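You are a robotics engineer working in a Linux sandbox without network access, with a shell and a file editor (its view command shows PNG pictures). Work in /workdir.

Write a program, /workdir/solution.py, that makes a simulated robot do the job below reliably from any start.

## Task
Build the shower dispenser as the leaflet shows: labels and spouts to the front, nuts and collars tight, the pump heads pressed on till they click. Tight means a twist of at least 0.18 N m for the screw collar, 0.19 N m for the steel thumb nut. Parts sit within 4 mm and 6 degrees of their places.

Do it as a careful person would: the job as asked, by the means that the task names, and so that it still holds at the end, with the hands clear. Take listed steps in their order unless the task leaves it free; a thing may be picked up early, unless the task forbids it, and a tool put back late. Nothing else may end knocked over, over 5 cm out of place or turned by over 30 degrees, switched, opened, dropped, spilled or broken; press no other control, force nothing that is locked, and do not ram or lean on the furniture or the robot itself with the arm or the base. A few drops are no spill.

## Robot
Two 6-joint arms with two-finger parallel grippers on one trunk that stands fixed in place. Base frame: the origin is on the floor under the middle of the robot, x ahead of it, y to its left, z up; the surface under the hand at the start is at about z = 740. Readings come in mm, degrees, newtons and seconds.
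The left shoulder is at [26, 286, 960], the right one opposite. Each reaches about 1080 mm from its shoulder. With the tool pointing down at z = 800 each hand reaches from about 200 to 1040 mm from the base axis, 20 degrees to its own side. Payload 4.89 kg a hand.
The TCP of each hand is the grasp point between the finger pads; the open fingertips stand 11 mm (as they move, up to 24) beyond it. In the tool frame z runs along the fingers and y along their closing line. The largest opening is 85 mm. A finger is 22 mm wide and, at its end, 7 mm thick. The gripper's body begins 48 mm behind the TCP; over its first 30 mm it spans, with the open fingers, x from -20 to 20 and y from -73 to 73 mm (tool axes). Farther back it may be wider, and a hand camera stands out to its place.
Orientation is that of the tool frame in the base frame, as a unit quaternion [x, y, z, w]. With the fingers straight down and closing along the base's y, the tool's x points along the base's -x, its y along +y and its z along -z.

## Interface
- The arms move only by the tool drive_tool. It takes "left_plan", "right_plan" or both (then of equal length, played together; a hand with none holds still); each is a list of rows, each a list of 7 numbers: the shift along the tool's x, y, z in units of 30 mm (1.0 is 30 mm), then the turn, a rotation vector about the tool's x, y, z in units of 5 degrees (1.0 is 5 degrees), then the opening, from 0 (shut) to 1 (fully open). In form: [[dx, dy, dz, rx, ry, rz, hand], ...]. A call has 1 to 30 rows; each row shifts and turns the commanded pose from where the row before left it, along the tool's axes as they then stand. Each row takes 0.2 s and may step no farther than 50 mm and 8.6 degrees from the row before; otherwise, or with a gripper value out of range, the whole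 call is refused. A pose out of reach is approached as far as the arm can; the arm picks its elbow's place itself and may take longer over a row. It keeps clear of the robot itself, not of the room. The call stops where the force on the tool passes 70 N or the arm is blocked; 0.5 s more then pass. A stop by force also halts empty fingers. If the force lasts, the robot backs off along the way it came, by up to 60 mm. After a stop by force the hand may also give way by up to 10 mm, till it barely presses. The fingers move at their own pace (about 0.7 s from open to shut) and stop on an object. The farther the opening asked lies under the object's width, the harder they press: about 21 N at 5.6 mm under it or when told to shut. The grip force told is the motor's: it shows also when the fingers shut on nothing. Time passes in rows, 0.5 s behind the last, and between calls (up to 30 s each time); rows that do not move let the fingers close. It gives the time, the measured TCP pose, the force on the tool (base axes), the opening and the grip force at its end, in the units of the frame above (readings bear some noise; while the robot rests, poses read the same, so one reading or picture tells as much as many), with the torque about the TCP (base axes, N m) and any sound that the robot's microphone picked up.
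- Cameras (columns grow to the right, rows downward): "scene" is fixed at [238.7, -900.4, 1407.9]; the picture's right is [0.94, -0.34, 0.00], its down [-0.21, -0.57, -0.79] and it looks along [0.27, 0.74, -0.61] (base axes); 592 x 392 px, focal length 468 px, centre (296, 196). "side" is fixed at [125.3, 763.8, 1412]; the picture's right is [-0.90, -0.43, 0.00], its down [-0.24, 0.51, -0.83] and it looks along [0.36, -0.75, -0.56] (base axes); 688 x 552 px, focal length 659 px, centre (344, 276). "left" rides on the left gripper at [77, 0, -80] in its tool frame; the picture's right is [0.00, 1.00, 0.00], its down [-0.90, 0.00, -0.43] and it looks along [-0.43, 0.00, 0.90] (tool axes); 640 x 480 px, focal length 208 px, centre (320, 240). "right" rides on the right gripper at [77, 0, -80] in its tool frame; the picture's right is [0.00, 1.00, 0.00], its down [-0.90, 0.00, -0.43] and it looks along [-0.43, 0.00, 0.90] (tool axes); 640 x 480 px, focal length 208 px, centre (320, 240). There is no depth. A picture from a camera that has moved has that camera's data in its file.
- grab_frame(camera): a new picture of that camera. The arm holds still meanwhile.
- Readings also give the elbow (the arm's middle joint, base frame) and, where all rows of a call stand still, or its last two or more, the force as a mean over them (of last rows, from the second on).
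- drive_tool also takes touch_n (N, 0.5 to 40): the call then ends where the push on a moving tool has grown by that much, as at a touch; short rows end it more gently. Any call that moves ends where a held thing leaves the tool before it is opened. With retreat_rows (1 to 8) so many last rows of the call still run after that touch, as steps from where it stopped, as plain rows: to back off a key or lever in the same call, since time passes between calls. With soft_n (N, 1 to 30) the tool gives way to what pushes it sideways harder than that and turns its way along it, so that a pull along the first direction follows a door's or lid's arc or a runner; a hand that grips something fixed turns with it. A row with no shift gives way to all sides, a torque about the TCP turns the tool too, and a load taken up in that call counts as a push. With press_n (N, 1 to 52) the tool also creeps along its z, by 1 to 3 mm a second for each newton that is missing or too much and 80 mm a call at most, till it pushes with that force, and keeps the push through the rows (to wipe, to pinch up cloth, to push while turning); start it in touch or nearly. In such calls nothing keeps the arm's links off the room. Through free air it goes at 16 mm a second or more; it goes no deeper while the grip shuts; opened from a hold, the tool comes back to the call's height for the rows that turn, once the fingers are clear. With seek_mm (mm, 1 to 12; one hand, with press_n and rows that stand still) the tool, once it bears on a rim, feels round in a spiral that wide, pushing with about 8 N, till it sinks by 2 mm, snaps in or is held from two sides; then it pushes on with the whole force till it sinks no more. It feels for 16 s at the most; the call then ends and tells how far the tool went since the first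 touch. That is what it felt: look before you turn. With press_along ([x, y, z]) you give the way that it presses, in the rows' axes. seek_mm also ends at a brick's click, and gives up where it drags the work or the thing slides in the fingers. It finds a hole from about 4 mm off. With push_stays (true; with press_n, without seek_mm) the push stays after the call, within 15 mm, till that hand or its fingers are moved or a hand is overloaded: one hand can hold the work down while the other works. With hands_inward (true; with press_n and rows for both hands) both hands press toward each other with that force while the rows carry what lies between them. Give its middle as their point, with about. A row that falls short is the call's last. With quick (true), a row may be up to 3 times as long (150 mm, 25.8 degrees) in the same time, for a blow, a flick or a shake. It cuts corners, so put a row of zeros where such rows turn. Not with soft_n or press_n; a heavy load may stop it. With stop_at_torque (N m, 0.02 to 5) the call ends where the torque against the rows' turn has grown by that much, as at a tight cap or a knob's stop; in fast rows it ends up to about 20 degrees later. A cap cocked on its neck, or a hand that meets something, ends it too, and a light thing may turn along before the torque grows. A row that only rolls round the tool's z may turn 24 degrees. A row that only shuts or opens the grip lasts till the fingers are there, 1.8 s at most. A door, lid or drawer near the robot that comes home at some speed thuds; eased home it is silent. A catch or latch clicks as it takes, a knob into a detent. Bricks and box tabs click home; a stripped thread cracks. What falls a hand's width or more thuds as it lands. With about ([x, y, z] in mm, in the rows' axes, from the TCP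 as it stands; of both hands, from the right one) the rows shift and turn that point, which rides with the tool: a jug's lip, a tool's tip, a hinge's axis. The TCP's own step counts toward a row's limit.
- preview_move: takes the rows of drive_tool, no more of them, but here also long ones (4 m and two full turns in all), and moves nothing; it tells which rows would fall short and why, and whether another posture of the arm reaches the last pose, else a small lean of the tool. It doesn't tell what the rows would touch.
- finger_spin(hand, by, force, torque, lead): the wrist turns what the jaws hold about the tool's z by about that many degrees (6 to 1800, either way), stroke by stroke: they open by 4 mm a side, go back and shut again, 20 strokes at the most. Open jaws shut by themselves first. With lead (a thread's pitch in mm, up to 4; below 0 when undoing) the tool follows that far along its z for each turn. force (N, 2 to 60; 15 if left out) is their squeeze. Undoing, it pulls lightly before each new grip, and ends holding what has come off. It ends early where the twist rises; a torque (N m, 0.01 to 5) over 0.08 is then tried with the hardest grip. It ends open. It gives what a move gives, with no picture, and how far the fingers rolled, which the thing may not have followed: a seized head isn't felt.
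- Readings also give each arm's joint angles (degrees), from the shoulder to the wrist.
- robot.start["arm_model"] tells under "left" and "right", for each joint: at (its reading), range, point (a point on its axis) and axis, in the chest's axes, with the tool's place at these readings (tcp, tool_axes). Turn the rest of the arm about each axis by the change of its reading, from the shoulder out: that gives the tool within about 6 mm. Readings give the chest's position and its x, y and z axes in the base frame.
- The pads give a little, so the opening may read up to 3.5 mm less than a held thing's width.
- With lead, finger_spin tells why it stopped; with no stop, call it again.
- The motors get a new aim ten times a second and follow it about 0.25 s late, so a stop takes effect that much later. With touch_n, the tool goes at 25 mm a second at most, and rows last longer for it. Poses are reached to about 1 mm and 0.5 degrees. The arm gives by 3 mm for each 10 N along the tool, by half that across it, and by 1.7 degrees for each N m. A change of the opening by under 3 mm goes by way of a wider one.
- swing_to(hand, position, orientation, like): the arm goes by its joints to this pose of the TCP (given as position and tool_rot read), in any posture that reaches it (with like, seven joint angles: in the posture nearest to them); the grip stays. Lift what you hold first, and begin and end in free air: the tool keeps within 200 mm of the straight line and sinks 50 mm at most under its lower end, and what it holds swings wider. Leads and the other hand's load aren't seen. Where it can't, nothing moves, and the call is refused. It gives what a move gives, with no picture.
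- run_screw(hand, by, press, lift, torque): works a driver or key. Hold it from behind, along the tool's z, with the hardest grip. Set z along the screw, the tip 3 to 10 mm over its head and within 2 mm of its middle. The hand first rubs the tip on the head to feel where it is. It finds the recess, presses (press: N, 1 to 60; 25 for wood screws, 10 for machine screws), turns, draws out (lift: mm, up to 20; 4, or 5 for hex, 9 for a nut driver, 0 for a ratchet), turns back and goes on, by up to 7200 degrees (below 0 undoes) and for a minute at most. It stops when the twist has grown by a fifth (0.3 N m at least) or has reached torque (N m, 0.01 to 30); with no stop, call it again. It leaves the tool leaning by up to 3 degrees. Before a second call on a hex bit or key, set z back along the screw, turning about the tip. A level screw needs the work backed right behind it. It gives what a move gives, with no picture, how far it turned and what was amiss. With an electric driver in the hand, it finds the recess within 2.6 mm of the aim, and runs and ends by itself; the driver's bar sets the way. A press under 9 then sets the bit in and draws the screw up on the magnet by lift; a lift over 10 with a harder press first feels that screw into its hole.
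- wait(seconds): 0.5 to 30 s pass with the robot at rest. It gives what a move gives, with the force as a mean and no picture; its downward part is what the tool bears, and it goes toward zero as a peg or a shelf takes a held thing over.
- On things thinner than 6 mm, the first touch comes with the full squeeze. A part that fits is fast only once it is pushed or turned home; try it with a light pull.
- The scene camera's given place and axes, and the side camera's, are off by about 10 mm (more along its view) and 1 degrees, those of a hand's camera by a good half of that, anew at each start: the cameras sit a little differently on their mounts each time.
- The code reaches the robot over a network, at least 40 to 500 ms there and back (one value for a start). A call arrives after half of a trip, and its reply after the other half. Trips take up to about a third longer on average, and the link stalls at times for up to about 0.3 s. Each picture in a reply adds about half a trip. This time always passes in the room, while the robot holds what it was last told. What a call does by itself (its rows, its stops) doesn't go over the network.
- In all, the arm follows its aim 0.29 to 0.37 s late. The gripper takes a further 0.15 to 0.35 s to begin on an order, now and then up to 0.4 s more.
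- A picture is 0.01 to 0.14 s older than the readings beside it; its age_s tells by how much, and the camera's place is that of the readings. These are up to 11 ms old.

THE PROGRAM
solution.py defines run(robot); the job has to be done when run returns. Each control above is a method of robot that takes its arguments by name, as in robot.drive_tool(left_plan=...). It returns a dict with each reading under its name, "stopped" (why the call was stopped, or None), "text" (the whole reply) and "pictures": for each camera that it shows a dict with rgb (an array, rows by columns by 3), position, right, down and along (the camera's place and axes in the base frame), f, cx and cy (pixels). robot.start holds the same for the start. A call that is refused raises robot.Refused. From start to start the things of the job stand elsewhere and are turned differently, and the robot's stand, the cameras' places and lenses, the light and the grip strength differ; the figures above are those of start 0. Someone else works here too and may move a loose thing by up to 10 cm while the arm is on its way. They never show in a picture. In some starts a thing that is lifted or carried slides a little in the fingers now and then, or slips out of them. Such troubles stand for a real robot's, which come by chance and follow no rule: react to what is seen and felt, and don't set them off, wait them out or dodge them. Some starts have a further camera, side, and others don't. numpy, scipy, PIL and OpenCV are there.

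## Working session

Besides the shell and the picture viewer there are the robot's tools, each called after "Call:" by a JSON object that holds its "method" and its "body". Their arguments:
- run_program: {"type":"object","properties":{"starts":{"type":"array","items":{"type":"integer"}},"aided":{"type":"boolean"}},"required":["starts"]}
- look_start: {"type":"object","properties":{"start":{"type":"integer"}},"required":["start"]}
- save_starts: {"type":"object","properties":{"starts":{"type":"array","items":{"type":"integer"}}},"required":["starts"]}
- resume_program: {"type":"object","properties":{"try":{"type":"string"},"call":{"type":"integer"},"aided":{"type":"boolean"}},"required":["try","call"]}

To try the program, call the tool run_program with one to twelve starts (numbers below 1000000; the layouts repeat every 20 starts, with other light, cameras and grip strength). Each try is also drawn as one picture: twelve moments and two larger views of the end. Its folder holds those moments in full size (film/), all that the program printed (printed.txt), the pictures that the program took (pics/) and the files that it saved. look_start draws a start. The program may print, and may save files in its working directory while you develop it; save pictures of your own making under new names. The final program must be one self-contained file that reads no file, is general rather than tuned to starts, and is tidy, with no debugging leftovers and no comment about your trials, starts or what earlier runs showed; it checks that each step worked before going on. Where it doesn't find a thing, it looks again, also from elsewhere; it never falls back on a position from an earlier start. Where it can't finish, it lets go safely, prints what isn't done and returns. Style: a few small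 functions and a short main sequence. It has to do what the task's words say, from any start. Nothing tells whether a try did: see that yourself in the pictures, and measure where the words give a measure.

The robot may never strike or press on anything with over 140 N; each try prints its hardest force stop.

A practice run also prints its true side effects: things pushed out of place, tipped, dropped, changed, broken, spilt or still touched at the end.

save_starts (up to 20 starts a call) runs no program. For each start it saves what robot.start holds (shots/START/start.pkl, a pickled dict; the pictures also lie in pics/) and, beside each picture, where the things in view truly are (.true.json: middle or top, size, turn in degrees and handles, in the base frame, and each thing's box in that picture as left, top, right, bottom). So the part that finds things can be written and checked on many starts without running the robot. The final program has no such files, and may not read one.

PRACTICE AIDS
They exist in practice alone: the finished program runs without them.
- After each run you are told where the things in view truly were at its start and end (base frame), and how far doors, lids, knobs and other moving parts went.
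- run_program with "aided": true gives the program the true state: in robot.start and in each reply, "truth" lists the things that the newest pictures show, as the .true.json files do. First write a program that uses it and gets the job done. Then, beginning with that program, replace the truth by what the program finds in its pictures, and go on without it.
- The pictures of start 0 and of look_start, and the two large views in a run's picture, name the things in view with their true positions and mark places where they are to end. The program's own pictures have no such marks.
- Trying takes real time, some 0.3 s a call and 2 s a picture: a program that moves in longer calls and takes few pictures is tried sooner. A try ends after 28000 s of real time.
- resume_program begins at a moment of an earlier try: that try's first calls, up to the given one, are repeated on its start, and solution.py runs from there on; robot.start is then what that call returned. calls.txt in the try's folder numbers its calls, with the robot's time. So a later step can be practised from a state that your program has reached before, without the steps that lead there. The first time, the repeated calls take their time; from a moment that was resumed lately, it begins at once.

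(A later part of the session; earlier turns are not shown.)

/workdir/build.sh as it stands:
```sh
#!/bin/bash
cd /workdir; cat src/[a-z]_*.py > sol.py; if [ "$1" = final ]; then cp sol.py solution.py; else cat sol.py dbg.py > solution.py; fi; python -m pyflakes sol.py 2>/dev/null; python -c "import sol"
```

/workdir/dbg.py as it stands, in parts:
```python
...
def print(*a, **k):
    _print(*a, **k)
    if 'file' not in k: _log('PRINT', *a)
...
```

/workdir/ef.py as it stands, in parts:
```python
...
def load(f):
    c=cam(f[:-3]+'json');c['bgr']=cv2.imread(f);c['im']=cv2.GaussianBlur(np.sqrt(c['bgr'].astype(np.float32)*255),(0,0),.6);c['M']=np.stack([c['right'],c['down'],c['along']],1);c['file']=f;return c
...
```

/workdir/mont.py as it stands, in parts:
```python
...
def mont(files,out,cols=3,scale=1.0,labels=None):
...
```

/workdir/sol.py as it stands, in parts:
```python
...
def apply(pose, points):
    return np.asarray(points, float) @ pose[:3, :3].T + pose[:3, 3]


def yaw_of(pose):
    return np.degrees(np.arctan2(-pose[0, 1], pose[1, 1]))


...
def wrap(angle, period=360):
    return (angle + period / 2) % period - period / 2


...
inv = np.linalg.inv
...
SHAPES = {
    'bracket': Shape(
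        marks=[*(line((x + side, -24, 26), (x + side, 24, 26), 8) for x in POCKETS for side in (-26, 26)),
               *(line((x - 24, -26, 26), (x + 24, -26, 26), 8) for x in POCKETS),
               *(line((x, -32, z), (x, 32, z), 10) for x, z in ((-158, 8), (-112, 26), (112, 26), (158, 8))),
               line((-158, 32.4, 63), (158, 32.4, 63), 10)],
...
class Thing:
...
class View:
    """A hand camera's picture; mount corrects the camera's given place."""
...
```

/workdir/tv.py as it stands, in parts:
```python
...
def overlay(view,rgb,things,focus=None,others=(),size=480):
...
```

```bash
cd /workdir; cat src/e_handling.py src/f_job.py; cat dbg.py
```

```text
# ---------------------------------------------------------------- handling one part

ANY = tuple(range(0, 360, 15))
# tips: the fingertips' height over the part's foot; width: as gripped; wide, loose: the openings to take it and
# to let it go; turns: the hand's yaws on it; stops: heights over its place at which to take aim; proud: how far
# over its place it comes to rest before it is screwed or pressed home
Handling = namedtuple('Handling', 'tips width wide loose turns stops proud')
HANDLING = {
    'bottle': Handling(64, 50, 72, 60, (0, 90, 180, 270), (24,), 0),
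    'bar': Handling(1.5, 40, 54, 50, (0, 180), (32,), 0),
    'nut': Handling(2.5, 24, 44, 36, ANY, (21,), 6),
    'pump': Handling(97, 12, 34, 30, ANY, (97, 42), 0),
    'collar': Handling(3, 33, 52, 44, ANY, (48, 20), 6),
    'head': Handling(3, 24, 44, 36, (60, 75, 90, 105, 120, 240, 255, 270, 285, 300), (14,), 5),
}


class Place:
    """Where a part goes: at x and z in its host's frame, facing the way the bracket does."""

    def __init__(self, bench, host, x, z):
        self.bracket, self.host, self.point = bench.all('bracket')[0], host, (x, 0, z)

    def pose(self):
        return frame(*apply(self.host.pose, self.point), yaw_of(self.bracket.pose))


def hand_on(kind, pose, turn):
    how = HANDLING[kind]
    return pose @ frame(z=how.tips + fingertip(how.width), yaw=turn) @ DOWN


def rate(bench, arm, part, pose, turn, opening):
    """How well the arm can hold the part in this pose with this turn: its clearance, less a little for awkwardness."""
    hand = hand_on(part.kind, pose, turn)
    if not arm.reaches(raised(hand, HANDLING[part.kind].stops[0] + 10)):
        return -np.inf
    room = bench.clearance(apply(hand, hand_points(opening)), part)
    return min(room, 12) - abs(arm.twist(hand)) / 200 - max(0, 1 - arm.spare(hand) / 100)


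def plan(bench, part, start, goal):
    """The best arm for taking the part from start to goal and its turns at both, or None."""
    how, options = HANDLING[part.kind], []
    for arm in bench.arms:
        takes = {turn: rate(bench, arm, part, start, turn, how.wide) for turn in how.turns}
        puts = {turn: rate(bench, arm, part, goal, turn, how.loose) for turn in how.turns}
        options += [(min(takes[take], puts[put]) + (takes[take] + puts[put]) / 10, arm, take, put)
                    for take in takes for put in puts if take == put or part.kind not in ('bottle', 'head')]
    best = max(options, key=lambda option: option[0])
    return best[1:] if best[0] > 2 else None


def free_spots(bench, part):
    """Poses for the part on bare table, those midway between the arms first."""
    first = bench.all('rest')[0].pose[0, 3] - 60
    poses = [frame(x, y, TABLE, yaw_of(part.pose)) for x in np.arange(first, 750, 30) for y in range(-420, 421, 30)]
    poses.sort(key=lambda pose: -min(arm.spare(pose) for arm in bench.arms))
    return (pose for pose in poses
            if bench.clearance(apply(pose, dots(part.shape.radius, 10)), part) > 40)


def inspect(bench, arm, part):
    """Goes over the part and finds it precisely, wherever it has got to."""
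    for _ in range(3):
        bench.go(arm, bench.vantage(arm, part.pose, max(930, part.pose[2, 3] + part.shape.height + 90)))
        view = arm.look()
        if bench.spot(part, [view]):
            return bench.watch(view, part)
        if not bench.spot(part, [view], 120, 180):
            bench.find(part)
        arm = arm if arm.spare(part.pose) > 0 else bench.nearest_arm(part.pose)
    raise Trouble(f'the {part.kind} does not show clearly')


def regard(bench, arm, view):
    """Measures how the held part sits in the fingers; tells how far it has slid."""
    part = arm.held
    before = part.pose
    score, part.pose = scan(part, [view], before, 7, 25 if part.kind == 'head' else 0)[0]
    slack = (5, 1, 0.3, 1, 4, 15 * (part.shape.period > 0))
    if refit(part, [view], slack=slack, about=arm.pose) < 0.45:
        part.pose = before
    arm.grip = inv(arm.pose) @ part.pose
    ends = part.shape.edges[:, 0]
    return np.linalg.norm(apply(part.pose, ends) - apply(before, ends), axis=1).max()


def grasp(bench, arm, part, turn):
    how = HANDLING[part.kind]
    over = part.shape.height - how.tips + 12
    arm.opening = how.wide
    bench.go(arm, raised(hand_on(part.kind, part.pose, turn), over + 25))
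    if not bench.spot(part, [arm.look()]):
        raise Trouble(f'the {part.kind} has moved')
    hand = hand_on(part.kind, part.pose, turn)
    arm.settle(raised(hand, over), 1)
    arm.lower(arm.pose[2, 3] - hand[2, 3] - 1, 8)
    if arm.pose[2, 3] > hand[2, 3] + 3.5:
        raise Trouble('the fingers have met something')
    arm.settle(hand)
    arm.set_opening(0)
    if abs(arm.width - how.width) > 4:
        raise Trouble(f'the fingers have missed the {part.kind}')
    view = arm.look()
    arm.held, arm.grip, part.mounted = part, inv(arm.pose) @ part.pose, False
    arm.grip[1, 3] = 0
    part.pose = arm.pose @ arm.grip
    regard(bench, arm, view)


def take(bench, arm, part, turn):
    grasp(bench, arm, part, turn)
    arm.move(raised(arm.pose, HANDLING[part.kind].stops[0] + 8), step=12)


def let_go(bench, arm, part):
    """Opens the fingers and lifts them clear of the part."""
    how = HANDLING[part.kind]
    arm.held = None
    arm.set_opening(how.loose)
    arm.move(raised(arm.pose, part.shape.height - how.tips + 25), step=15)


def set_down(bench, arm, pose, turn):
    part = arm.held
    bench.go(arm, raised(hand_on(part.kind, pose, turn), HANDLING[part.kind].stops[0] + 20))
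    regard(bench, arm, arm.look())
    arm.settle(raised(upright(part.pose, pose[2, 3]), 15) @ inv(arm.grip), 1)
    arm.lower(25, 4)
    part.pose = upright(part.pose, pose[2, 3])
    let_go(bench, arm, part)


def locate_assembly(bench, arm):
    """Finds the bracket with all that is on it, looking square across it."""
    anchor = ([bar for bar in bench.all('bar') if bar.mounted] or bench.all('bracket'))[0]
    for back in (80, 30, 110):
        bench.go(arm, bench.vantage(arm, anchor.pose, 950, back, yaw_of(anchor.pose) + np.array([90, -90])))
        view = arm.look()
        if bench.spot(anchor, [view]):
            return
        if not bench.spot(anchor, [view], 120, 60):
            bench.find(anchor)
    raise Trouble('the bracket does not show clearly')


def sight(bench, arm, place, turn):
    """Takes the held part over its place and finds the place's host from there."""
    part = arm.held
    for attempt in range(3):
        if attempt or place.host is place.bracket:
            locate_assembly(bench, arm)
        hand = raised(hand_on(part.kind, place.pose(), turn), HANDLING[part.kind].stops[0] + 25)
        if place.host is not place.bracket:
            hand = bench.vantage(arm, hand, hand[2, 3] + 30, 15 + 20 * attempt, [yaw_of(hand)])
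        bench.go(arm, hand)
        view = arm.look()
        regard(bench, arm, view)
        if place.host is place.bracket or bench.spot(place.host, [view], 6):
            return
    raise Trouble(f'the {place.host.kind} does not show clearly')


def offer(bench, arm, place, turn):
    """Brings the held part down onto its place; tells how far over it the part has come to rest."""
    part, how = arm.held, HANDLING[arm.held.kind]
    sight(bench, arm, place, turn)
    spin = frame(yaw=0 if part.kind in ('bottle', 'head') else turn - yaw_of(inv(arm.grip)))
    if part.kind == 'bar':
        spin = frame(yaw=180 * round(yaw_of(spin) / 180))

    def aim(height):
        return raised(place.pose() @ spin, height) @ inv(arm.grip)

    def height():
        return part.pose[2, 3] - place.pose()[2, 3]

    arm.move(aim(part.pose[2, 3] - place.pose()[2, 3]))
    for stop, following in zip(how.stops, (*how.stops[1:], -2)):
        for _ in range(4):
            arm.settle(aim(stop))
            if regard(bench, arm, arm.look()) < 0.6:
                break
        arm.lower(height() - following, 5)
        if height() > max(following, how.proud) + 2.5:
            arm.drive([np.eye(4)] * 3, press_n=6, seek_mm=3)
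            arm.lower(max(0.5, height() - following), 5)
        if height() > max(following, how.proud) + 2.5:
            break
    return height()


def insert(bench, arm, place, turn):
    """Puts the held part in its place, as far as it goes by itself, and keeps hold of it."""
    part, how = arm.held, HANDLING[arm.held.kind]
    for _ in range(3):
        if offer(bench, arm, place, turn) < how.proud + 2.5:
            part.mounted = True
            return
        arm.move(raised(arm.pose, place.pose()[2, 3] + how.stops[0] + 10 - part.pose[2, 3]), step=10)
    raise Trouble(f'the {part.kind} does not go into its place')


def bring(bench, part, place):
    """Takes the part to its place, by way of a spot that both arms reach if need be; gives the arm that holds it."""
    for _ in range(2):
        route = plan(bench, part, part.pose, place.pose())
        arm = route[0] if route else bench.nearest_arm(part.pose)
        arm.opening = 85.0 if part.kind == 'bottle' else HANDLING[part.kind].wide + 10
        inspect(bench, arm, part)
        if part.kind == 'bottle':
            bench.face_label(arm, part)
        route = plan(bench, part, part.pose, place.pose())
        if route:
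            take(bench, route[0], part, route[1])
            insert(bench, route[0], place, route[2])
            return route[0]
        relay(bench, part, place)
    raise Trouble(f'no hand can bring the {part.kind} to its place')


def relay(bench, part, place):
    """Puts the part where a hand can take it on from: on the table, a pump in a free bottle."""
    if part.kind == 'pump':
        necks = [Place(bench, bottle, *place.point[::2]) for bottle in bench.all('bottle')
                 if all(apart(bottle.pose, pump.pose) > 20 for pump in bench.all('pump'))]
    for stop in necks if part.kind == 'pump' else islice(free_spots(bench, part), 30):
        pose = stop.pose() if part.kind == 'pump' else stop
        route = plan(bench, part, part.pose, pose)
        if route and plan(bench, part, pose, place.pose()):
            arm = route[0]
            take(bench, arm, part, route[1])
            if part.kind != 'pump':
                return set_down(bench, arm, pose, route[2])
            insert(bench, arm, stop, route[2])
            let_go(bench, arm, part)
            part.pose = stop.pose()
            return
    raise Trouble(f'no hand can get at the {part.kind}')


# ---------------------------------------------------------------- the job

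THREADS = {'nut': (1, 0.3), 'collar': (3, 0.3)}  # pitch, and the twist to tighten with


def tighten(bench, arm, part, place):
    """Screws the part home, with the hand centred on the thread."""
    how, (pitch, torque) = HANDLING[part.kind], THREADS[part.kind]
    arm.held = None
    arm.set_opening(how.loose)
    turn = yaw_of(arm.pose) - yaw_of(place.pose())
    arm.settle(hand_on(part.kind, raised(place.pose(), how.proud), turn), 0.3)
    rolled = 0
    for _ in range(4):
        reply = arm.read(bench.robot.finger_spin(hand=arm.name, by=1800, force=15, torque=torque, lead=pitch))
        rolled += reply['fingers rolled']
        if 'rose to the torque' in (reply['stopped'] or ''):
            break
    else:
        raise Trouble(f'the {part.kind} does not get tight')
    if rolled * pitch / 360 < how.proud - 1.5:
        raise Trouble(f'the {part.kind} is stuck on its thread')


def press_on(bench, arm, part, place):
    """Presses the head on till it clicks."""
    reply = arm.lower(part.pose[2, 3] - place.pose()[2, 3] + 8, 19)
    if 'snap' not in reply['text']:
        raise Trouble('the head has not clicked')


def confirm(bench, arm, part, place):
    """Checks by sight that the part sits in its place."""
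    part.pose = place.pose()
    for back in (0, 40):
        bench.go(arm, bench.vantage(arm, part.pose, part.pose[2, 3] + part.shape.height + 70, back))
        if bench.spot(part, [arm.look()], 6):
            turned = wrap(yaw_of(part.pose) - yaw_of(place.pose())) * (part.shape.period > 0)
            if apart(part.pose, place.pose()) < 3 and abs(turned) < 4:
                return
    raise Trouble(f'the {part.kind} is not seen in its place')


def recover(bench, part):
    """Frees the hands after a step that failed."""
    for arm in bench.arms:
        if arm.held and abs(arm.width - HANDLING[part.kind].width) < 5:
            raise Trouble('recover while holding')
        if arm.held:
            arm.held, part.mounted = None, False
            part.pose = upright(part.pose, {'bar': TABLE + 12, 'pump': TABLE + 8}.get(part.kind, TABLE))
        if arm.pose[2, 3] < 930:
            arm.set_opening(max(arm.width, HANDLING[part.kind].loose))
            arm.move(bench.climb(arm, arm.pose, 930)[0], step=15)


def install(bench, part, place):
    for attempt in range(5):
        try:
            arm = bring(bench, part, place)
            if part.kind in THREADS:
                tighten(bench, arm, part, place)
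            if part.kind == 'head':
                press_on(bench, arm, part, place)
            let_go(bench, arm, part)
            return confirm(bench, arm, part, place)
        except Trouble as trouble:
            print(f'{trouble}; trying again')
            if part.mounted and part.kind in ('nut', 'collar', 'head'):
                raise
            recover(bench, part)
    raise Trouble(f'a {part.kind} could not be fitted')


def make_room(bench, bar, place):
    """Slides the bracket, by its middle bottle, off the bar till a hand fits in between."""
    bracket, handle = place.bracket, min(bench.all('bottle'), key=lambda bottle: apart(bottle.pose, place.pose()))
    start = bracket.pose
    away = np.sign(apply(inv(bar.pose), start[:3, 3])[1]) * bar.pose[:3, 1]
    for distance in range(0, 46, 3):
        bench.shift(bracket, frame(*away * distance) @ start)
        route = plan(bench, bar, bar.pose, place.pose())
        bench.shift(bracket, start)
        if route:
            break
    if distance and route:
        arm, turn, _ = plan(bench, handle, handle.pose, handle.pose)
        grasp(bench, arm, handle, turn)
        step = frame(*away * (distance + 4))
        arm.move(step @ arm.pose, step=3, touch_n=25)
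        arm.move(frame(*-away) @ arm.pose)
        let_go(bench, arm, handle)
        handle.pose, handle.mounted = start @ frame(z=8), True
        bench.shift(bracket, frame(*away * (distance + 2)) @ start)
        inspect(bench, arm, bracket)


def build(bench):
    bench.survey()
    _, rack, bracket, *bottles = (bench.pick(kind, colour) for kind, colour, *_ in STOCK[:6])
    bar = bench.pick('bar')
    bracket.mounted = True
    for bottle, x in zip(bottles, POCKETS):
        install(bench, bottle, Place(bench, bracket, x, 8))
    make_room(bench, bar, Place(bench, bracket, 0, 93))
    install(bench, bar, Place(bench, bracket, 0, 93))
    for x in STUDS:
        install(bench, bench.pick('nut'), Place(bench, bar, x, 8))
    for bottle in sorted(bottles, key=lambda bottle: -apart(bottle.pose, rack.pose)):
        install(bench, bench.pick('pump'), Place(bench, bottle, 0, 21))
    for kind, z in (('collar', 79), ('head', 112)):
        for pump in bench.all('pump'):
            install(bench, bench.pick(kind), Place(bench, pump, 0, z))


def run(robot):
    bench = Bench(robot)
    try:
        build(bench)
        print('The dispenser is built.')
    except Trouble as trouble:
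        print('Not finished:', trouble)
    for arm in bench.arms:
        bench.travel(arm, bench.berth(arm))


# ======== development logging
import time as _time, traceback as _tb, pickle as _pk
_LOG = open('log.txt', 'w', buffering=1); _S = dict(t=0, truth=[], n=0, snaps=[])
def _log(*a): print(f"[{_S['t']:.0f} #{_S['n']}]", *a, file=_LOG)
def _fmt(p): return f"({p[0,3]:.1f},{p[1,3]:.1f},{p[2,3]:.1f} y{yaw_of(p):.1f} t{tilt_of(p):.1f})"
def _true(thing):
    c = apply(thing.pose, [0, {'head': -11.7, 'bracket': 2}.get(thing.kind, 0), thing.shape.height / 2])
    T = [t for t in _S['truth'] if [k for k in ('bracket','bottle','bar','nut','collar','head','pump','leaflet','') if k in t['name']][0] == thing.kind]
    if not T: return ''
    t = min(T, key=lambda t: np.linalg.norm(c - t['centre']))
    return f" err{np.round(c - t['centre'], 1).tolist()} Tyaw {t['yaw']} Ttilt {t['tilt']}"
class _Robot:
    def __init__(s, r): s.r = r; s.start = r.start; s.Refused = r.Refused
    def __getattr__(s, name):
        f = getattr(s.r, name)
        def call(**k):
            r = f(**k); _S['n'] += 1
            if 'time' in r: _S['t'] = r['time']
            if name == 'grab_frame': _S['truth'] = r.get('truth', [])
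            opts = {a: b for a, b in k.items() if 'plan' not in a}
            if name != 'grab_frame':
                h = k.get('hand') or ('left' if 'left_plan' in k else 'right')
                extra = [l for l in r['text'].split('\n') if not l.startswith(('left_', 'right_', 'chest', 'time', 'left joints', 'right joints', 'truth'))]
                if opts or extra:
                    _log('   ', h[0], name if name != 'drive_tool' else '', opts, r[h + '_position'], 'F', r[h + '_ft_force'], 'w', r[h + '_gripper_width'], ' | '.join(extra).replace("the force on the tool changed by as much as was asked; the commanded pose now lies on the row's line, as far along as the tool got", 'TOUCH')[:330])
            return r
        return call
def _wrap(owner, name, after=None, before=None):
    f = getattr(owner, name) if owner else globals()[name]
    def g(*a, **k):
        if before: _log(name, before(*a, **k))
        r = f(*a, **k)
        if after: _log(name, after(r, *a, **k))
        return r
    setattr(owner, name, g) if owner else globals().__setitem__(name, g)
_refit = refit
def refit(thing, views, others=(), **k):
    p0 = thing.pose; q = _refit(thing, views, others, **k); _S['q'] = round(q, 2)
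    _S['snaps'].append((_S['n'], thing.kind, thing.colour, p0, thing.pose, q, [(o.kind, o.pose) for o in others], k, [(v.n, v.tool, v.width, v.mount_, v.given) for v in views], _S['truth']))
    return q
_scan = scan
def scan(*a, **k):
    r = _scan(*a, **k); _S['sc'] = round(r[0][0], 2); _S['q'] = None; return r
_vi = View.__init__
def _init(s, picture, mount):
    _vi(s, picture, mount); s.n, s.tool, s.width, s.mount_ = picture['n'], picture['tool'], picture['width'], np.copy(mount)
View.__init__ = _init
_pic = Arm.picture
Arm.picture = lambda s: _pic(s) | {'n': f"{_S['n']:03d}_{s.name}"}
_wrap(Bench, 'spot', after=lambda r, b, t, v, reach=12, *a, **k: f"{t.kind} r{reach} {r} sc {_S['sc']} q {_S['q']} {_fmt(t.pose)}{_true(t)}")
_wrap(Bench, 'find', before=lambda b, t: t.kind)
_wrap(Bench, 'calibrate', after=lambda r, b, arm, p: f"{arm.name} {arm.mount.round(2).tolist()} {r and _fmt(r.pose)}")
_wrap(Bench, 'take_stock', after=lambda r, b, v: ' '.join(f"{t.kind}{_fmt(t.pose)}" for t in b.things))
_wrap(None, 'print_on', after=lambda r, b, side, *a: f"{side} {r}")
def _g(arm):
    g = arm.grip @ frame(z=HANDLING[arm.held.kind].tips + fingertip(HANDLING[arm.held.kind].width)); z = g[:3, 2]
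    return f"in hand {g[:3,3].round(1).tolist()} lean x{np.degrees(z[0]):.1f} y{np.degrees(z[1]):.1f} turn {yaw_of(inv(arm.grip)):.1f}"
_wrap(None, 'regard', after=lambda r, b, arm, v: f"{arm.held.kind} slid {r:.1f} sc {_S['sc']} q {_S['q']} w {arm.width} {_g(arm)} {_fmt(arm.held.pose)}{_true(arm.held)}")
_wrap(None, 'install', before=lambda b, p, pl: f"==== {p.kind} {p.colour} {_fmt(p.pose)} -> {_fmt(pl.pose())}")
_wrap(None, 'grasp', before=lambda b, arm, p, turn: f"{arm.name} {turn}")
_wrap(None, 'offer', after=lambda r, b, arm, pl, turn: f"{arm.held.kind} rests {r:.1f} off {apart(arm.held.pose, pl.pose()):.1f}")
for _n in ('relay', 'recover', 'make_room', 'confirm'): _wrap(None, _n, before=lambda *a: '')
_print = print
def print(*a, **k):
    _print(*a, **k)
    if 'file' not in k: _log('PRINT', *a)
_run = run
def run(robot):
    try: _run(_Robot(robot))
    except Exception: _log(_tb.format_exc()); _print(_tb.format_exc()[-600:])
    _pk.dump(_S['snaps'], open('snaps.pkl', 'wb')); _log('cpu', _time.process_time())
```

```bash
cd /workdir; cat x1.py; cat an1.py; cat data.py tv.py mont.py; ls runs | tail -20; grep -h "spot bracket" runs/021_*/log.txt | cut -c1-170 | head -50
```

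```text
def build(bench):
    bench.survey()
    bracket = bench.pick('bracket')
    for kind in ('bar', 'nut', 'pump', 'collar', 'head', 'bottle'):
        for part in bench.all(kind):
            try:
                _log('=====', kind, _fmt(part.pose))
                route = plan(bench, part, part.pose, part.pose)
                if not route: _log('no route'); continue
                arm = route[0]; arm.opening = HANDLING[kind].wide + 10
                inspect(bench, arm, part)
                arm, turn, _ = plan(bench, part, part.pose, part.pose)
                home = part.pose; t0 = _S['t']
                take(bench, arm, part, turn); _log('lifted')
                regard(bench, arm, arm.look())
                bench.go(arm, bench.vantage(arm, bracket.pose, 950, 80, yaw_of(bracket.pose) + np.array([90, -90]))); _log('carried')
                view = arm.look(); regard(bench, arm, view); bench.spot(bracket, [view])
                arm.read(bench.robot.wait(seconds=4)); regard(bench, arm, arm.look())
                bench.go(arm, raised(hand_on(kind, home, turn), HANDLING[kind].stops[0] + 20)); _log('back')
                regard(bench, arm, arm.look())
                spin = frame(yaw=0 if kind in ('bottle', 'bar', 'head') else turn - yaw_of(inv(arm.grip)))
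                arm.settle(raised(home @ spin, 100 if kind == 'pump' else 15) @ inv(arm.grip), 0.6)
                arm.lower(part.pose[2, 3] - home[2, 3] + 3, 4); _log('down', part.pose[2, 3] - home[2, 3])
                let_go(bench, arm, part); part.pose = upright(part.pose, home[2, 3])
            except Trouble as e:
                print(kind, e, _S['t'])
                for arm in bench.arms:
                    if arm.held:
                        where = arm.pose; arm.held = None; arm.opening = 85.0; bench.things.remove(part)
                        for yaw in (0, 90, -90):
                            bench.go(arm, bench.vantage(arm, where, 1000, 0, [yaw])); arm.look()
                            _log('DROPPED', [t for t in _S['truth'] if t['tilt'] > 3])
                    arm.move(bench.climb(arm, arm.pose, 1000)[0])
import re,sys,glob,numpy as np
for d in sorted(glob.glob(sys.argv[1])):
    prev='';out=[]
    for l in open(d+'/log.txt'):
        if 'regard' in l:
            m=re.search(r'regard (\w+) slid ([\d.]+) sc (\S+) q (\S+) w (\S+) in hand (\[.*?\]) lean x(\S+) y(\S+) turn (\S+) \(.* y(\S+) t(\S+)\)(?: err(\[.*\]) Tyaw (\S+) Ttilt (\S+))?',l)
            e=np.array(eval(m[12] or '[0,0,0]'))
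            if float(m[2])>2.6 or abs(e).max()>2.2 or float(m[4])<.45: out.append(f"{l.split(']')[0]}] {prev:8s} {m[1]} slid {m[2]} sc {m[3]} q {m[4]} w {m[5]} {m[6]} lean {m[7]} {m[8]} yaw {m[10]}/{m[13]} tilt {m[11]}/{m[14]} err {m[12]}")
        for k in('lifted','carried','back','wait','grasp'):
            if ' '+k in l: prev=k
        if 'PRINT' in l and 'built' not in l: out.append(l.strip())
    print('--',d);print('\n'.join(out))
import glob,pickle,json,cv2,numpy as np
from scipy.spatial.transform import Rotation as Rot
def pic(f):
    c=json.load(open(f[:-3]+'json'));c={k:(np.array(v) if isinstance(v,list) else v) for k,v in c.items()};c['rgb']=cv2.imread(f)[...,::-1].copy();c['file']=f;return c
def survey(s):
    d=[g for g in glob.glob(f'runs/01[678]_start{s}')][0]
    log,T=pickle.load(open(d+'/log.pkl','rb'))
    fs=[f for f in sorted(glob.glob(d+'/pics/*.png')) if not f.split('/')[-1].startswith('000')]
    assert len(fs)==len(log)
    V=[dict(arm=l[0],tag=l[1],p=np.array(l[2]),yaw=l[3],w=l[4],pic=pic(f)) for l,f in zip(log,fs)]
    U={}
    for t in T:
        if not any(u['name']==t['name'] and np.linalg.norm(np.subtract(u['centre'],t['centre']))<5 for u in U.values()): U[len(U)]=t
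    return V,list(U.values())
M_=np.array([[0,1,0],[-.9028,0,-.4301],[-.4301,0,.9028]]).T
def toolof(pic):
    C=np.eye(4);C[:3,:3]=M_;C[:3,3]=[77,0,-80]
    G=np.eye(4);G[:3]=np.column_stack([pic[k] for k in('right','down','along','position')]);return G@np.linalg.inv(C)
_survey=survey
def survey(s):
    V,T=_survey(s)
    for o,e in((0,12),(12,len(V))):
        b=np.mean([toolof(v['pic'])[:3,3]-v['p'] for v in V[o:e]],0)
        for v in V[o:e]: v['pic']['position']=v['pic']['position']-b
    return V,T
from data import *
import sol as S, time
from mont import mont
def toolof(pic):
    M=np.array([[0,1,0],[-.9028,0,-.4301],[-.4301,0,.9028]]).T
    C=np.eye(4);C[:3,:3]=M;C[:3,3]=[77,0,-80]
    G=np.eye(4);G[:3]=np.column_stack([pic[k] for k in('right','down','along','position')]);return G@np.linalg.inv(C)
def true_things(T):
    O=[]
    for t in T:
        n=t['name'];k=[k for k in('bracket','bottle','bar','nut','collar','head','pump','leaflet') if k in n][0]
        P=S.frame(*t['centre'][:2],t['foot_top_z'][0],t['yaw'])
        if k=='head': P=P@S.frame(0,11.7)
        if k=='bracket': P=P@S.frame(0,-2)
        if k in S.SHAPES: O.append(S.Thing(k,P,n.split()[0] if k=='bottle' else 'grey'))
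    return O
def overlay(view,rgb,things,focus=None,others=(),size=480):
    U=[];
    for t in things:
        E=S.apply(t.pose,t.shape.outline(S.apply(S.inv(t.pose),view.eye))[:,0]);E=E[view.sees(E,[t,*others])];U.append(view.project(E))
    U=np.vstack(U)
    if not len(U): return None
    a=np.maximum(U.min(0)-12,0).astype(int);b=(U.max(0)+12).astype(int);im=rgb[a[1]:b[1],a[0]:b[0],::-1]
    z=min(size/im.shape[1],size*.75/im.shape[0]);im=cv2.resize((255*(im/255)**.7).astype(np.uint8),None,fx=z,fy=z,interpolation=cv2.INTER_CUBIC)
    for q in U: cv2.circle(im,tuple(((q-a+.5)*z).astype(int).tolist()),1,(0,0,255),-1)
    return im
if __name__=='__main__':
    H={}
    for s in range(1,21):
        V,T=survey(s);TT=true_things(T);bar0=[t for t in TT if t.kind=='bar'][0]
        for o in(0,12):
            t0=time.time();m=S.rough_mount([v['pic'] for v in V[o:o+8]]);m0=m.copy()
            vs=[S.View(v['pic'],m,toolof(v['pic']),v['w']) for v in V[o:o+8]]
            sc,p=S.scan(S.SHAPES['bar'],'grey',vs[:4],S.frame(550,0,752),(250,250),np.arange(-110,-69,2),1)[0]
            bar=S.Thing('bar',p);S.fit(bar,vs,[],S.ON_TABLE+(0,0,0,1,1,1),mount=m,reaches=(8,6,4,3));q=S.fit(bar,vs,[],S.ON_TABLE+(1,1,1,1,1,1),mount=m)
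            H[s,V[o]['arm']]=m
            print(s,V[o]['arm'][0],f'{sc:.2f} q {q:.2f}',(m-m0).round(2),(bar.pose[:2,3]-bar0.pose[:2,3]).round(2),round(S.yaw_of(bar.pose)-S.yaw_of(bar0.pose),2),f'{time.time()-t0:.1f}s')
    pickle.dump(H,open('H1.pkl','wb'))
def views(s):
    H=pickle.load(open('H1.pkl','rb'));V,T=survey(s)
    for v in V: v['view']=S.View(v['pic']|dict(tool=toolof(v['pic']),width=v['w']),H[s,v['arm']])
    return V,true_things(T)
import sys,cv2,numpy as np
def mont(files,out,cols=3,scale=1.0,labels=None):
    ims=[cv2.imread(f) if isinstance(f,str) else f for f in files]
    ims=[cv2.resize(i,None,fx=scale,fy=scale,interpolation=cv2.INTER_AREA if scale<1 else cv2.INTER_CUBIC) for i in ims]
    h=max(i.shape[0] for i in ims);w=max(i.shape[1] for i in ims)
    rows=(len(ims)+cols-1)//cols
    M=np.zeros((rows*h,cols*w,3),np.uint8)
    for k,i in enumerate(ims):
        r,c=divmod(k,cols);M[r*h:r*h+i.shape[0],c*w:c*w+i.shape[1]]=i
        lab=labels[k] if labels else (files[k][-28:] if isinstance(files[k],str) else str(k))
        cv2.putText(M,lab,(c*w+3,r*h+14),0,0.45,(0,255,255),1)
    cv2.imwrite(out,M)
if __name__=='__main__':
    mont(sys.argv[4:],sys.argv[1],int(sys.argv[2]),float(sys.argv[3]))
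017_start7
017_start8
017_start9
018_start17
018_start18
018_start19
018_start20
019_start0
019_start1
019_start2
019_start3
020_start1
021_start0
021_start1
021_start2
021_start3
021_start4
021_start5
021_start6
021_start7
[128 #62] spot bracket r12 True sc 0.54 q 0.78 (571.9,-75.2,740.0 y-99.8 t0.0) err[-0.1, 0.5, -0.2] Tyaw -100.0 Ttilt 0
[175 #99] spot bracket r12 True sc 0.67 q 0.86 (572.0,-75.2,740.0 y-99.9 t0.0) err[-0.0, 0.5, -0.2] Tyaw -100.0 Ttilt 0
[212 #129] spot bracket r12 True sc 0.67 q 0.79 (572.0,-75.2,740.0 y-99.9 t0.0) err[-0.0, 0.5, -0.2] Tyaw -100.0 Ttilt 0
[262 #167] spot bracket r12 True sc 0.68 q 0.85 (572.0,-75.5,740.0 y-99.8 t0.0) err[0.0, 0.2, -0.2] Tyaw -100.0 Ttilt 0
[312 #201] spot bracket r12 True sc 0.68 q 0.84 (571.9,-75.7,740.0 y-99.7 t0.0) err[-0.1, -0.0, -0.2] Tyaw -100.0 Ttilt 0
[365 #240] spot bracket r12 True sc 0.68 q 0.86 (572.1,-75.6,740.0 y-99.7 t0.0) err[0.1, 0.1, -0.2] Tyaw -100.0 Ttilt 0
[410 #274] spot bracket r12 True sc 0.69 q 0.83 (572.1,-75.6,740.0 y-99.7 t0.0) err[0.1, 0.0, -0.2] Tyaw -100.0 Ttilt 0
[452 #306] spot bracket r12 True sc 0.68 q 0.88 (572.0,-75.5,740.0 y-99.7 t0.0) err[-0.0, 0.1, -0.2] Tyaw -100.0 Ttilt 0
[498 #342] spot bracket r12 True sc 0.67 q 0.93 (571.8,-75.4,740.0 y-99.8 t0.0) err[-0.2, 0.2, -0.2] Tyaw -100.0 Ttilt 0
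[536 #371] spot bracket r12 True sc 0.66 q 0.81 (572.1,-75.4,740.0 y-99.9 t0.0) err[0.1, 0.2, -0.2] Tyaw -100.0 Ttilt 0
[581 #405] spot bracket r12 True sc 0.68 q 0.88 (571.9,-75.3,740.0 y-99.9 t0.0) err[-0.2, 0.4, -0.2] Tyaw -100.0 Ttilt 0
[622 #435] spot bracket r12 True sc 0.67 q 0.88 (572.1,-75.4,740.0 y-99.9 t0.0) err[0.1, 0.2, -0.2] Tyaw -100.0 Ttilt 0
[704 #492] spot bracket r12 True sc 0.67 q 0.85 (571.9,-75.4,740.0 y-99.9 t0.0) err[-0.1, 0.2, -0.2] Tyaw -100.0 Ttilt 0
[156 #67] spot bracket r12 True sc 0.6 q 0.81 (623.7,47.6,740.0 y104.2 t0.0) err[-1.2, 0.1, -0.2] Tyaw 104.0 Ttilt 0
[211 #102] spot bracket r12 True sc 0.73 q 0.89 (623.8,47.8,740.0 y104.2 t0.0) err[-1.1, 0.3, -0.2] Tyaw 104.0 Ttilt 0
[262 #134] spot bracket r12 True sc 0.72 q 0.82 (623.9,47.6,740.0 y104.2 t0.0) err[-1.1, 0.1, -0.2] Tyaw 104.0 Ttilt 0
[321 #170] spot bracket r12 True sc 0.76 q 0.84 (623.7,47.6,740.0 y104.2 t0.0) err[-1.2, 0.1, -0.2] Tyaw 104.0 Ttilt 0
[376 #203] spot bracket r12 True sc 0.76 q 0.85 (623.7,47.6,740.0 y104.2 t0.0) err[-1.2, 0.1, -0.2] Tyaw 104.0 Ttilt 0
[430 #233] spot bracket r12 True sc 0.77 q 0.86 (623.6,47.5,740.0 y104.2 t0.0) err[-1.4, -0.0, -0.2] Tyaw 104.0 Ttilt 0
[485 #267] spot bracket r12 True sc 0.76 q 0.89 (623.9,47.6,740.0 y104.2 t0.0) err[-1.1, 0.1, -0.2] Tyaw 104.0 Ttilt 0
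[536 #299] spot bracket r12 True sc 0.75 q 0.89 (623.7,47.5,740.0 y104.2 t0.0) err[-1.2, -0.0, -0.2] Tyaw 104.0 Ttilt 0
[583 #329] spot bracket r12 True sc 0.77 q 0.87 (623.8,47.5,740.0 y104.2 t0.0) err[-1.1, -0.0, -0.2] Tyaw 104.0 Ttilt 0
[637 #363] spot bracket r12 True sc 0.72 q 0.85 (623.9,47.7,740.0 y104.2 t0.0) err[-1.1, 0.2, -0.2] Tyaw 104.0 Ttilt 0
[690 #398] spot bracket r12 True sc 0.72 q 0.89 (623.9,47.7,740.0 y104.2 t0.0) err[-1.0, 0.2, -0.2] Tyaw 104.0 Ttilt 0
[742 #433] spot bracket r12 True sc 0.72 q 0.86 (623.9,47.7,740.0 y104.2 t0.0) err[-1.0, 0.2, -0.2] Tyaw 104.0 Ttilt 0
[790 #461] spot bracket r12 True sc 0.73 q 0.85 (623.8,47.8,740.0 y104.2 t0.0) err[-1.1, 0.3, -0.2] Tyaw 104.0 Ttilt 0
[852 #500] spot bracket r12 True sc 0.71 q 0.84 (623.9,47.6,740.0 y104.2 t0.0) err[-1.0, 0.2, -0.2] Tyaw 104.0 Ttilt 0
[909 #534] spot bracket r12 True sc 0.7 q 0.86 (624.0,47.9,740.0 y104.2 t0.0) err[-1.0, 0.4, -0.2] Tyaw 104.0 Ttilt 0
[126 #61] spot bracket r12 True sc 0.5 q 0.78 (613.6,-61.8,740.0 y-101.6 t0.0) err[-0.4, -1.2, -0.2] Tyaw -102.0 Ttilt 0
[165 #91] spot bracket r12 True sc 0.62 q 0.75 (613.6,-61.4,740.0 y-101.6 t0.0) err[-0.4, -0.8, -0.2] Tyaw -102.0 Ttilt 0
[203 #120] spot bracket r12 True sc 0.64 q 0.76 (613.6,-61.2,740.0 y-101.6 t0.0) err[-0.4, -0.6, -0.2] Tyaw -102.0 Ttilt 0
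[253 #158] spot bracket r12 True sc 0.66 q 0.77 (613.5,-61.6,740.0 y-101.6 t0.0) err[-0.6, -1.0, -0.2] Tyaw -102.0 Ttilt 0
[299 #190] spot bracket r12 True sc 0.65 q 0.76 (613.3,-61.3,740.0 y-101.6 t0.0) err[-0.8, -0.7, -0.2] Tyaw -102.0 Ttilt 0
[344 #221] spot bracket r12 True sc 0.64 q 0.75 (613.4,-61.4,740.0 y-101.6 t0.0) err[-0.6, -0.8, -0.2] Tyaw -102.0 Ttilt 0
[385 #251] spot bracket r12 True sc 0.64 q 0.74 (613.7,-61.6,740.0 y-101.7 t0.0) err[-0.4, -1.0, -0.2] Tyaw -102.0 Ttilt 0
[459 #307] spot bracket r12 True sc 0.65 q 0.76 (613.6,-61.2,740.0 y-101.6 t0.0) err[-0.4, -0.6, -0.2] Tyaw -102.0 Ttilt 0
[503 #339] spot bracket r12 True sc 0.64 q 0.81 (613.7,-61.3,740.0 y-101.6 t0.0) err[-0.3, -0.7, -0.2] Tyaw -102.0 Ttilt 0
[541 #368] spot bracket r12 True sc 0.63 q 0.81 (613.8,-61.4,740.0 y-101.6 t0.0) err[-0.3, -0.8, -0.2] Tyaw -102.0 Ttilt 0
[582 #400] spot bracket r12 True sc 0.63 q 0.84 (613.4,-61.1,740.0 y-101.6 t0.0) err[-0.7, -0.5, -0.2] Tyaw -102.0 Ttilt 0
[626 #429] spot bracket r12 True sc 0.66 q 0.84 (613.4,-61.6,740.0 y-101.6 t0.0) err[-0.7, -1.0, -0.2] Tyaw -102.0 Ttilt 0
[685 #472] spot bracket r12 True sc 0.62 q 0.72 (613.6,-61.1,740.0 y-101.6 t0.0) err[-0.4, -0.5, -0.2] Tyaw -102.0 Ttilt 0
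[730 #506] spot bracket r12 True sc 0.63 q 0.76 (613.6,-61.5,740.0 y-101.6 t0.0) err[-0.5, -0.9, -0.2] Tyaw -102.0 Ttilt 0
[163 #69] spot bracket r12 True sc 0.53 q 0.75 (618.4,-44.2,740.0 y-83.1 t0.0) err[0.3, 0.0, -0.2] Tyaw -83.0 Ttilt 0
[228 #105] spot bracket r12 True sc 0.66 q 0.8 (618.2,-44.2,740.0 y-83.1 t0.0) err[0.2, 0.0, -0.2] Tyaw -83.0 Ttilt 0
[304 #146] spot bracket r12 True sc 0.66 q 0.75 (618.2,-44.0,740.0 y-83.1 t0.0) err[0.2, 0.2, -0.2] Tyaw -83.0 Ttilt 0
[354 #173] spot bracket r12 True sc 0.67 q 0.74 (618.1,-44.1,740.0 y-83.1 t0.0) err[0.1, 0.2, -0.2] Tyaw -83.0 Ttilt 0
[405 #199] spot bracket r12 True sc 0.68 q 0.75 (618.2,-43.9,740.0 y-83.1 t0.0) err[0.2, 0.4, -0.2] Tyaw -83.0 Ttilt 0
[455 #227] spot bracket r12 True sc 0.65 q 0.76 (618.2,-44.1,740.0 y-83.1 t0.0) err[0.2, 0.1, -0.2] Tyaw -83.0 Ttilt 0
[507 #258] spot bracket r12 True sc 0.66 q 0.79 (618.3,-44.2,740.0 y-83.1 t0.0) err[0.3, 0.0, -0.2] Tyaw -83.0 Ttilt 0
[558 #288] spot bracket r12 True sc 0.67 q 0.71 (618.5,-44.0,740.0 y-83.1 t0.0) err[0.5, 0.2, -0.2] Tyaw -83.0 Ttilt 0
```

```bash
cd /workdir; grep -n "" runs/021_start7/log.txt | sed -n 1,140p | cut -c1-230 | grep -n -i -A14 -B22 "missed" | head -90
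```

```text
8-8:[123 #52] spot bar r12 True sc 0.5 q 0.81 (513.8,49.9,752.0 y-90.0 t0.0) err[-0.2, -0.1, 0.0] Tyaw -90.0 Ttilt 0
9-9:[126 #54]     r  {'touch_n': 8} [513.5, 50.3, 776.5] F [1.2, 0.0, 0.0] w 54.1 
10-10:[130 #58] regard bar slid 1.2 sc 0.12 q 0.85 w 40.1 in hand [0.4, 0.0, -0.8] lean x0.4 y-0.1 turn 179.8 (513.7,49.6,752.5 y-90.1 t0.3) err[-0.2, -0.4, 0.5] Tyaw -90.0 Ttilt 0
11-11:[132 #59] lifted
12-12:[132 #60] regard bar slid 0.3 sc 0.14 q 0.84 w 40.1 in hand [0.5, -0.1, -0.6] lean x0.4 y-0.1 turn 179.9 (513.9,50.2,791.6 y-90.1 t0.1) err[-0.1, -0.8, 0.6] Tyaw -90.0 Ttilt 0
13-13:[138 #63] carried
14-14:[138 #64] regard bar slid 0.8 sc 0.14 q 0.8 w 40.1 in hand [0.5, 0.0, -0.8] lean x0.1 y0.1 turn 179.9 (708.9,8.0,927.2 y176.1 t0.5) err[-1.2, 0.1, 0.2] Tyaw 176.0 Ttilt 0
15-15:[138 #64] spot bracket r12 True sc 0.49 q 0.67 (629.4,12.6,740.0 y-93.7 t0.0) err[-0.6, 0.5, -0.2] Tyaw -94.0 Ttilt 0
16-16:[144 #65]     r wait {'seconds': 4} [709.4, 7.9, 950.0] F [0.2, 0.3, -2.0] w 40.1 
17-17:[144 #66] regard bar slid 0.1 sc 0.14 q 0.81 w 40.1 in hand [0.5, 0.0, -0.8] lean x0.1 y0.1 turn 179.9 (708.9,8.0,927.1 y176.2 t0.7) err[-1.1, 0.0, 0.1] Tyaw 176.0 Ttilt 0
18-18:[149 #68] back
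19-19:[149 #69] regard bar slid 1.3 sc 0.14 q 0.88 w 40.1 in hand [0.3, -0.1, -0.4] lean x0.4 y-0.2 turn 179.9 (513.6,49.4,805.4 y-89.8 t0.5) err[-0.4, -0.6, -0.6] Tyaw -90.0 Ttilt 0
20-20:[155 #74]     r  {'touch_n': 4} [513.5, 50.6, 775.2] F [-0.7, 0.0, 0.5] w 40.1 stopped in row 5 (right hand): TOUCH
21-21:[155 #74] down 0.011886817643699032
22-22:[158 #76] ===== nut (665.8,310.8,740.0 y-87.6 t0.0)
23-23:[168 #82] spot nut r12 True sc 0.57 q 1.0 (665.6,310.9,740.0 y-87.3 t0.0) err[-0.4, -0.1, 0.0] Tyaw -67.0 Ttilt 0
24-24:[168 #82] spot bottle r12 True sc 0.67 q 0.64 (664.1,226.5,740.0 y-126.0 t0.0) err[-0.9, -0.5, 0.2] Tyaw -126.0 Ttilt 0
25-25:[168 #82] spot nut r12 True sc 0.54 q 0.95 (682.1,418.1,740.0 y-86.5 t0.0) err[-0.9, 0.1, 0.0] Tyaw -104.0 Ttilt 0
26-26:[168 #82] spot head r12 True sc 0.73 q 0.9 (601.8,322.6,740.0 y-70.7 t0.0) err[-1.2, -0.3, 0.0] Tyaw -69.0 Ttilt 0
27-27:[168 #82] grasp left 135
28-28:[171 #84] spot nut r12 True sc 0.69 q 0.83 (665.7,310.5,740.0 y-86.6 t0.0) err[-0.3, -0.5, 0.0] Tyaw -67.0 Ttilt 0
29-29:[174 #86]     l  {'touch_n': 8} [665.8, 310.6, 767.6] F [0.8, 0.1, -1.0] w 44.2 
30:30:[179 #90] PRINT nut the fingers have missed the nut 178.7
31-31:[182 #92] ===== nut (682.1,418.1,740.0 y-86.5 t0.0)
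32-32:[184 #94] spot nut r12 True sc 0.54 q 1.0 (681.8,418.3,740.0 y-85.3 t0.0) err[-1.2, 0.3, 0.0] Tyaw -104.0 Ttilt 0
33-33:[184 #94] spot bottle r12 True sc 0.49 q 0.67 (593.6,547.6,740.0 y-124.3 t0.0) err[-0.4, 0.6, 0.2] Tyaw -34.0 Ttilt 0
34-34:[184 #94] spot bottle r12 True sc 0.7 q 0.73 (664.2,226.5,740.0 y-125.5 t0.0) err[-0.8, -0.5, 0.2] Tyaw -126.0 Ttilt 0
35-35:[184 #94] spot nut r12 False sc 0.0 q None (665.7,310.5,740.0 y-86.6 t0.0) err[5.7, -69.5, 0.0] Tyaw -68.0 Ttilt 0
36-36:[184 #94] spot nut r120 True sc 0.68 q 1.0 (659.4,379.8,740.0 y-85.3 t0.0) err[-0.6, -0.2, 0.0] Tyaw -68.0 Ttilt 0
37-37:[184 #94] spot head r12 True sc 0.6 q 0.83 (602.2,323.1,740.0 y-68.5 t0.0) err[-0.7, -0.2, 0.0] Tyaw -69.0 Ttilt 0
38-38:[184 #94] grasp left 120
39-39:[187 #96] spot nut r12 True sc 0.73 q 0.86 (682.2,418.2,740.0 y-84.9 t0.0) err[-0.8, 0.2, 0.0] Tyaw -104.0 Ttilt 0
40-40:[190 #98]     l  {'touch_n': 8} [682.1, 418.8, 767.7] F [-0.2, 0.2, 0.1] w 44.5 
41-41:[193 #102] regard nut slid 0.7 sc 0.57 q 0.77 w 24.9 in hand [0.7, 0.0, -0.2] lean x3.0 y0.1 turn 120.1 (682.2,418.7,740.0 y-84.9 t2.8) err[-0.1, -0.5, 0.0] Tyaw -105.0 Ttilt 1
42-42:[195 #103] lifted
43-43:[195 #104] regard nut slid 0.1 sc 0.49 q 0.83 w 24.9 in hand [0.6, -0.0, -0.2] lean x3.1 y0.1 turn 120.1 (683.0,418.1,769.4 y-84.9 t2.9) err[-0.3, -0.1, -0.6] Tyaw -105.0 Ttilt 1
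44-44:[200 #107] carried
```

```bash
cd /workdir; cat > an2.py <<'E'
import pickle,glob,sys,numpy as np,sol as S
def kind_of(n): return [k for k in ('bracket','bottle','bar','nut','collar','head','pump','leaflet','') if k in n][0]
def series(d):
    out=[];last=None
    for n,kind,col,p0,p1,q,others,opt,views,T in pickle.load(open(d+'/snaps.pkl','rb')):
        if 'about' not in opt: continue
        name,tool,w,m,g=views[0]
        c=S.apply(p1,[0,{'head':-11.7}.get(kind,0),S.SHAPES[kind].height/2])
        TT=[t for t in T if kind_of(t['name'])==kind]
        if not TT: continue
        t=min(TT,key=lambda t:np.linalg.norm(c-t['centre']))
        first=p0[2,3]<{'bar':754,'pump':750}.get(kind,742)
        if first: out.append([])
        out[-1].append(dict(n=n,kind=kind,col=col,p0=p0,p1=p1,q=q,view=views[0],t=t,rel=S.apply(S.inv(tool),t['centre']),yaw=S.wrap(t['yaw']-S.yaw_of(tool)),d=d))
    return out
if __name__=='__main__':
  for d in sorted(glob.glob(sys.argv[1])):
    for s in series(d):
        a=s[0];ch=[(r['rel']-a['rel']) for r in s];dy=[S.wrap(r['yaw']-a['yaw']) for r in s]
        if np.abs(ch).max()>1.5 or np.abs(dy).max()>2.5 or max(r['t']['tilt'] for r in s)>2:
            print(d[-6:],a['kind'],a['n'],' | '.join(f"{c.round(0).astype(int).tolist()} y{y:.0f} t{r['t']['tilt']} w{r['view'][2]}" for c,y,r in zip(ch,dy,s)))
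E
python an2.py 'runs/021_*'; grep -h "left the tool" runs/021_*/log.txt runs/019*/log.txt | cut -c1-260
```

```text
start0 bottle 486 [0, 0, 0] y0 t0 w50.5 | [0, 0, 1] y0 t0 w50.5 | [0, 0, 5] y-1 t0 w50.1 | [-1, 0, 5] y-1 t0 w50.1 | [0, 0, 5] y-1 t0 w50.1
start2 head 333 [0, 0, 0] y0 t0 w24.6 | [0, 0, 0] y-0 t0 w24.6 | [1, 0, -2] y1 t1 w24.6 | [1, 0, -2] y1 t1 w24.6 | [1, 0, -2] y1 t1 w24.6
start2 head 362 [0, 0, 0] y0 t1 w24.4 | [0, 0, -1] y-0 t1 w24.4 | [1, 0, -3] y2 t1 w24.4 | [1, 0, -3] y2 t1 w24.4 | [1, 1, -3] y2 t0 w24.4
start4 bottle 367 [0, 0, 0] y0 t0 w50.0 | [1, 0, 1] y0 t0 w50.0 | [0, 1, 0] y0 t0 w50.0 | [0, 1, 0] y0 t0 w50.0 | [0, 0, 3] y0 t0 w50.0
start4 bottle 397 [0, 0, 0] y0 t0 w50.2 | [0, 0, 18] y0 t1 w50.2
start5 nut 55 [0, 0, 0] y0 t0 w23.1 | [19, -2, 27] y-2 t19 w22.6
start5 pump 118 [0, 0, 0] y0 t0 w12.3 | [-1, 0, 0] y0 t0 w12.3 | [0, -1, 0] y-12 t0 w12.3 | [0, 0, 0] y-12 t0 w12.3 | [0, 0, -1] y-13 t0 w12.3
start5 pump 146 [0, 0, 0] y0 t0 w11.6 | [0, 0, 0] y-0 t0 w11.6 | [1, 1, 3] y-1 t0 w11.6 | [0, 1, 2] y-1 t0 w11.6 | [0, 0, 2] y-1 t0 w11.6
start7 collar 246 [0, 0, 0] y0 t0 w32.2 | [0, 0, 0] y0 t0 w32.2 | [0, 1, 0] y-6 t0 w32.0 | [0, 1, 0] y-6 t0 w32.0 | [0, 0, -4] y-6 t0 w32.0
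start7 collar 280 [0, 0, 0] y0 t0 w32.3 | [-1, 1, 0] y-0 t0 w32.3 | [0, 1, -3] y-2 t0 w32.3 | [0, 1, -3] y-2 t0 w32.3 | [0, 0, -3] y-1 t0 w32.3
[665 #462]     l  {} [648.2, -87.2, 972.6] F [0.7, 0.1, 0.3] w 0.0 heard: thud | stopped in row 8 (left hand): the held thing left the tool; the commanded pose is now the measured one
[424 #281]     r  {} [501.7, -261.6, 821.6] F [-0.9, 0.0, 0.2] w 0.2 stopped in row 5 (right hand): the held thing left the tool; the commanded pose is now the measured one
[774 #401]     l  {} [680.2, 0.6, 977.6] F [-0.4, -0.2, -0.2] w 19.6 heard: thud | stopped in row 7 (left hand): the held thing left the tool; the commanded pose is now the measured one
[128 #58]     l  {} [680.0, 426.0, 795.3] F [0.0, -0.9, -0.1] w 0.1 stopped in row 1 (left hand): the held thing left the tool; the commanded pose is now the measured one
[312 #175]     r  {} [699.4, -199.1, 971.2] F [1.0, -0.4, 0.3] w 0.0 stopped in row 9 (right hand): the held thing left the tool; the commanded pose is now the measured one
[622 #406]     l  {} [646.4, 303.1, 976.7] F [-0.7, 2.1, -0.9] w 0.0 heard: thud | stopped in row 8 (left hand): the held thing left the tool; the commanded pose is now the measured one
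[149 #71]     l  {} [547.0, 86.7, 981.4] F [-0.3, 1.0, 0.5] w 0.3 stopped in row 10 (left hand): the held thing left the tool; the commanded pose is now the measured one
[217 #114]     l  {} [646.7, 87.7, 972.0] F [0.2, 1.3, -0.3] w 0.1 heard: thud | stopped in row 8 (left hand): the held thing left the tool; the commanded pose is now the measured one
```

```bash
cd /workdir; cat > ih.py <<'E'
import pickle,glob,sys,json,cv2,numpy as np,sol as S
from an2 import series
from tv import overlay
from mont import mont
def load(r):
    name,tool,w,m,g=r['view'];f=r['d']+'/pics/'+name+'.png'
    c=json.load(open(f[:-3]+'json'));rgb=cv2.imread(f)[...,::-1].copy()
    pic=dict(rgb=rgb,f=c['f'],cx=c['cx'],cy=c['cy'],right=g[:3,0],down=g[:3,1],along=g[:3,2],position=g[:3,3],tool=tool,width=w)
    return S.View(pic,m),rgb,tool
def all_series(kind,pat='runs/021_*'):
    return [s for d in sorted(glob.glob(pat)) for s in series(d) if s[0]['kind']==kind]
if __name__=='__main__':
    kind=sys.argv[1];SS=all_series(kind);ims=[];lab=[]
    for s in SS[::int(sys.argv[2])][:4]:
        g=S.inv(s[0]['view'][1])@s[0]['p0']
        for r in [s[0],s[1],s[2],s[-1]]:
            v,rgb,tool=load(r);t=S.Thing(kind,tool@g,r['col'])
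            ims.append(overlay(v,rgb,[t],size=400));lab.append(f"{r['d'][-6:]} {r['n']}")
    mont(ims,'v/ih.png',4 if kind!='pump' else 8,1,lab)
E
export OMP_NUM_THREADS=1 OPENBLAS_NUM_THREADS=1; ./build.sh; python ih.py pump 6; cp v/ih.png v/ih_pump.png; python ih.py head 6; cp v/ih.png v/ih_head.png
```

```text
Traceback (most recent call last):
  File "/workdir/ih.py", line 17, in <module>
    v,rgb,tool=load(r);t=S.Thing(kind,tool@g,r['col'])
               ~~~~^^^
  File "/workdir/ih.py", line 7, in load
    c=json.load(open(f[:-3]+'json'));rgb=cv2.imread(f)[...,::-1].copy()
                ~~~~^^^^^^^^^^^^^^^
FileNotFoundError: [Errno 2] No such file or directory: 'runs/021_start0/pics/161_right.json'
cp: cannot stat 'v/ih.png': No such file or directory
Traceback (most recent call last):
  File "/workdir/ih.py", line 17, in <module>
    v,rgb,tool=load(r);t=S.Thing(kind,tool@g,r['col'])
               ~~~~^^^
  File "/workdir/ih.py", line 7, in load
    c=json.load(open(f[:-3]+'json'));rgb=cv2.imread(f)[...,::-1].copy()
                ~~~~^^^^^^^^^^^^^^^
FileNotFoundError: [Errno 2] No such file or directory: 'runs/021_start0/pics/335_left.json'
cp: cannot stat 'v/ih.png': No such file or directory
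```

View /workdir/v/ih_pump.png

```text
The path /workdir/v/ih_pump.png does not exist. Please provide a valid path.
```

View /workdir/v/ih_head.png

```text
The path /workdir/v/ih_head.png does not exist. Please provide a valid path.
```

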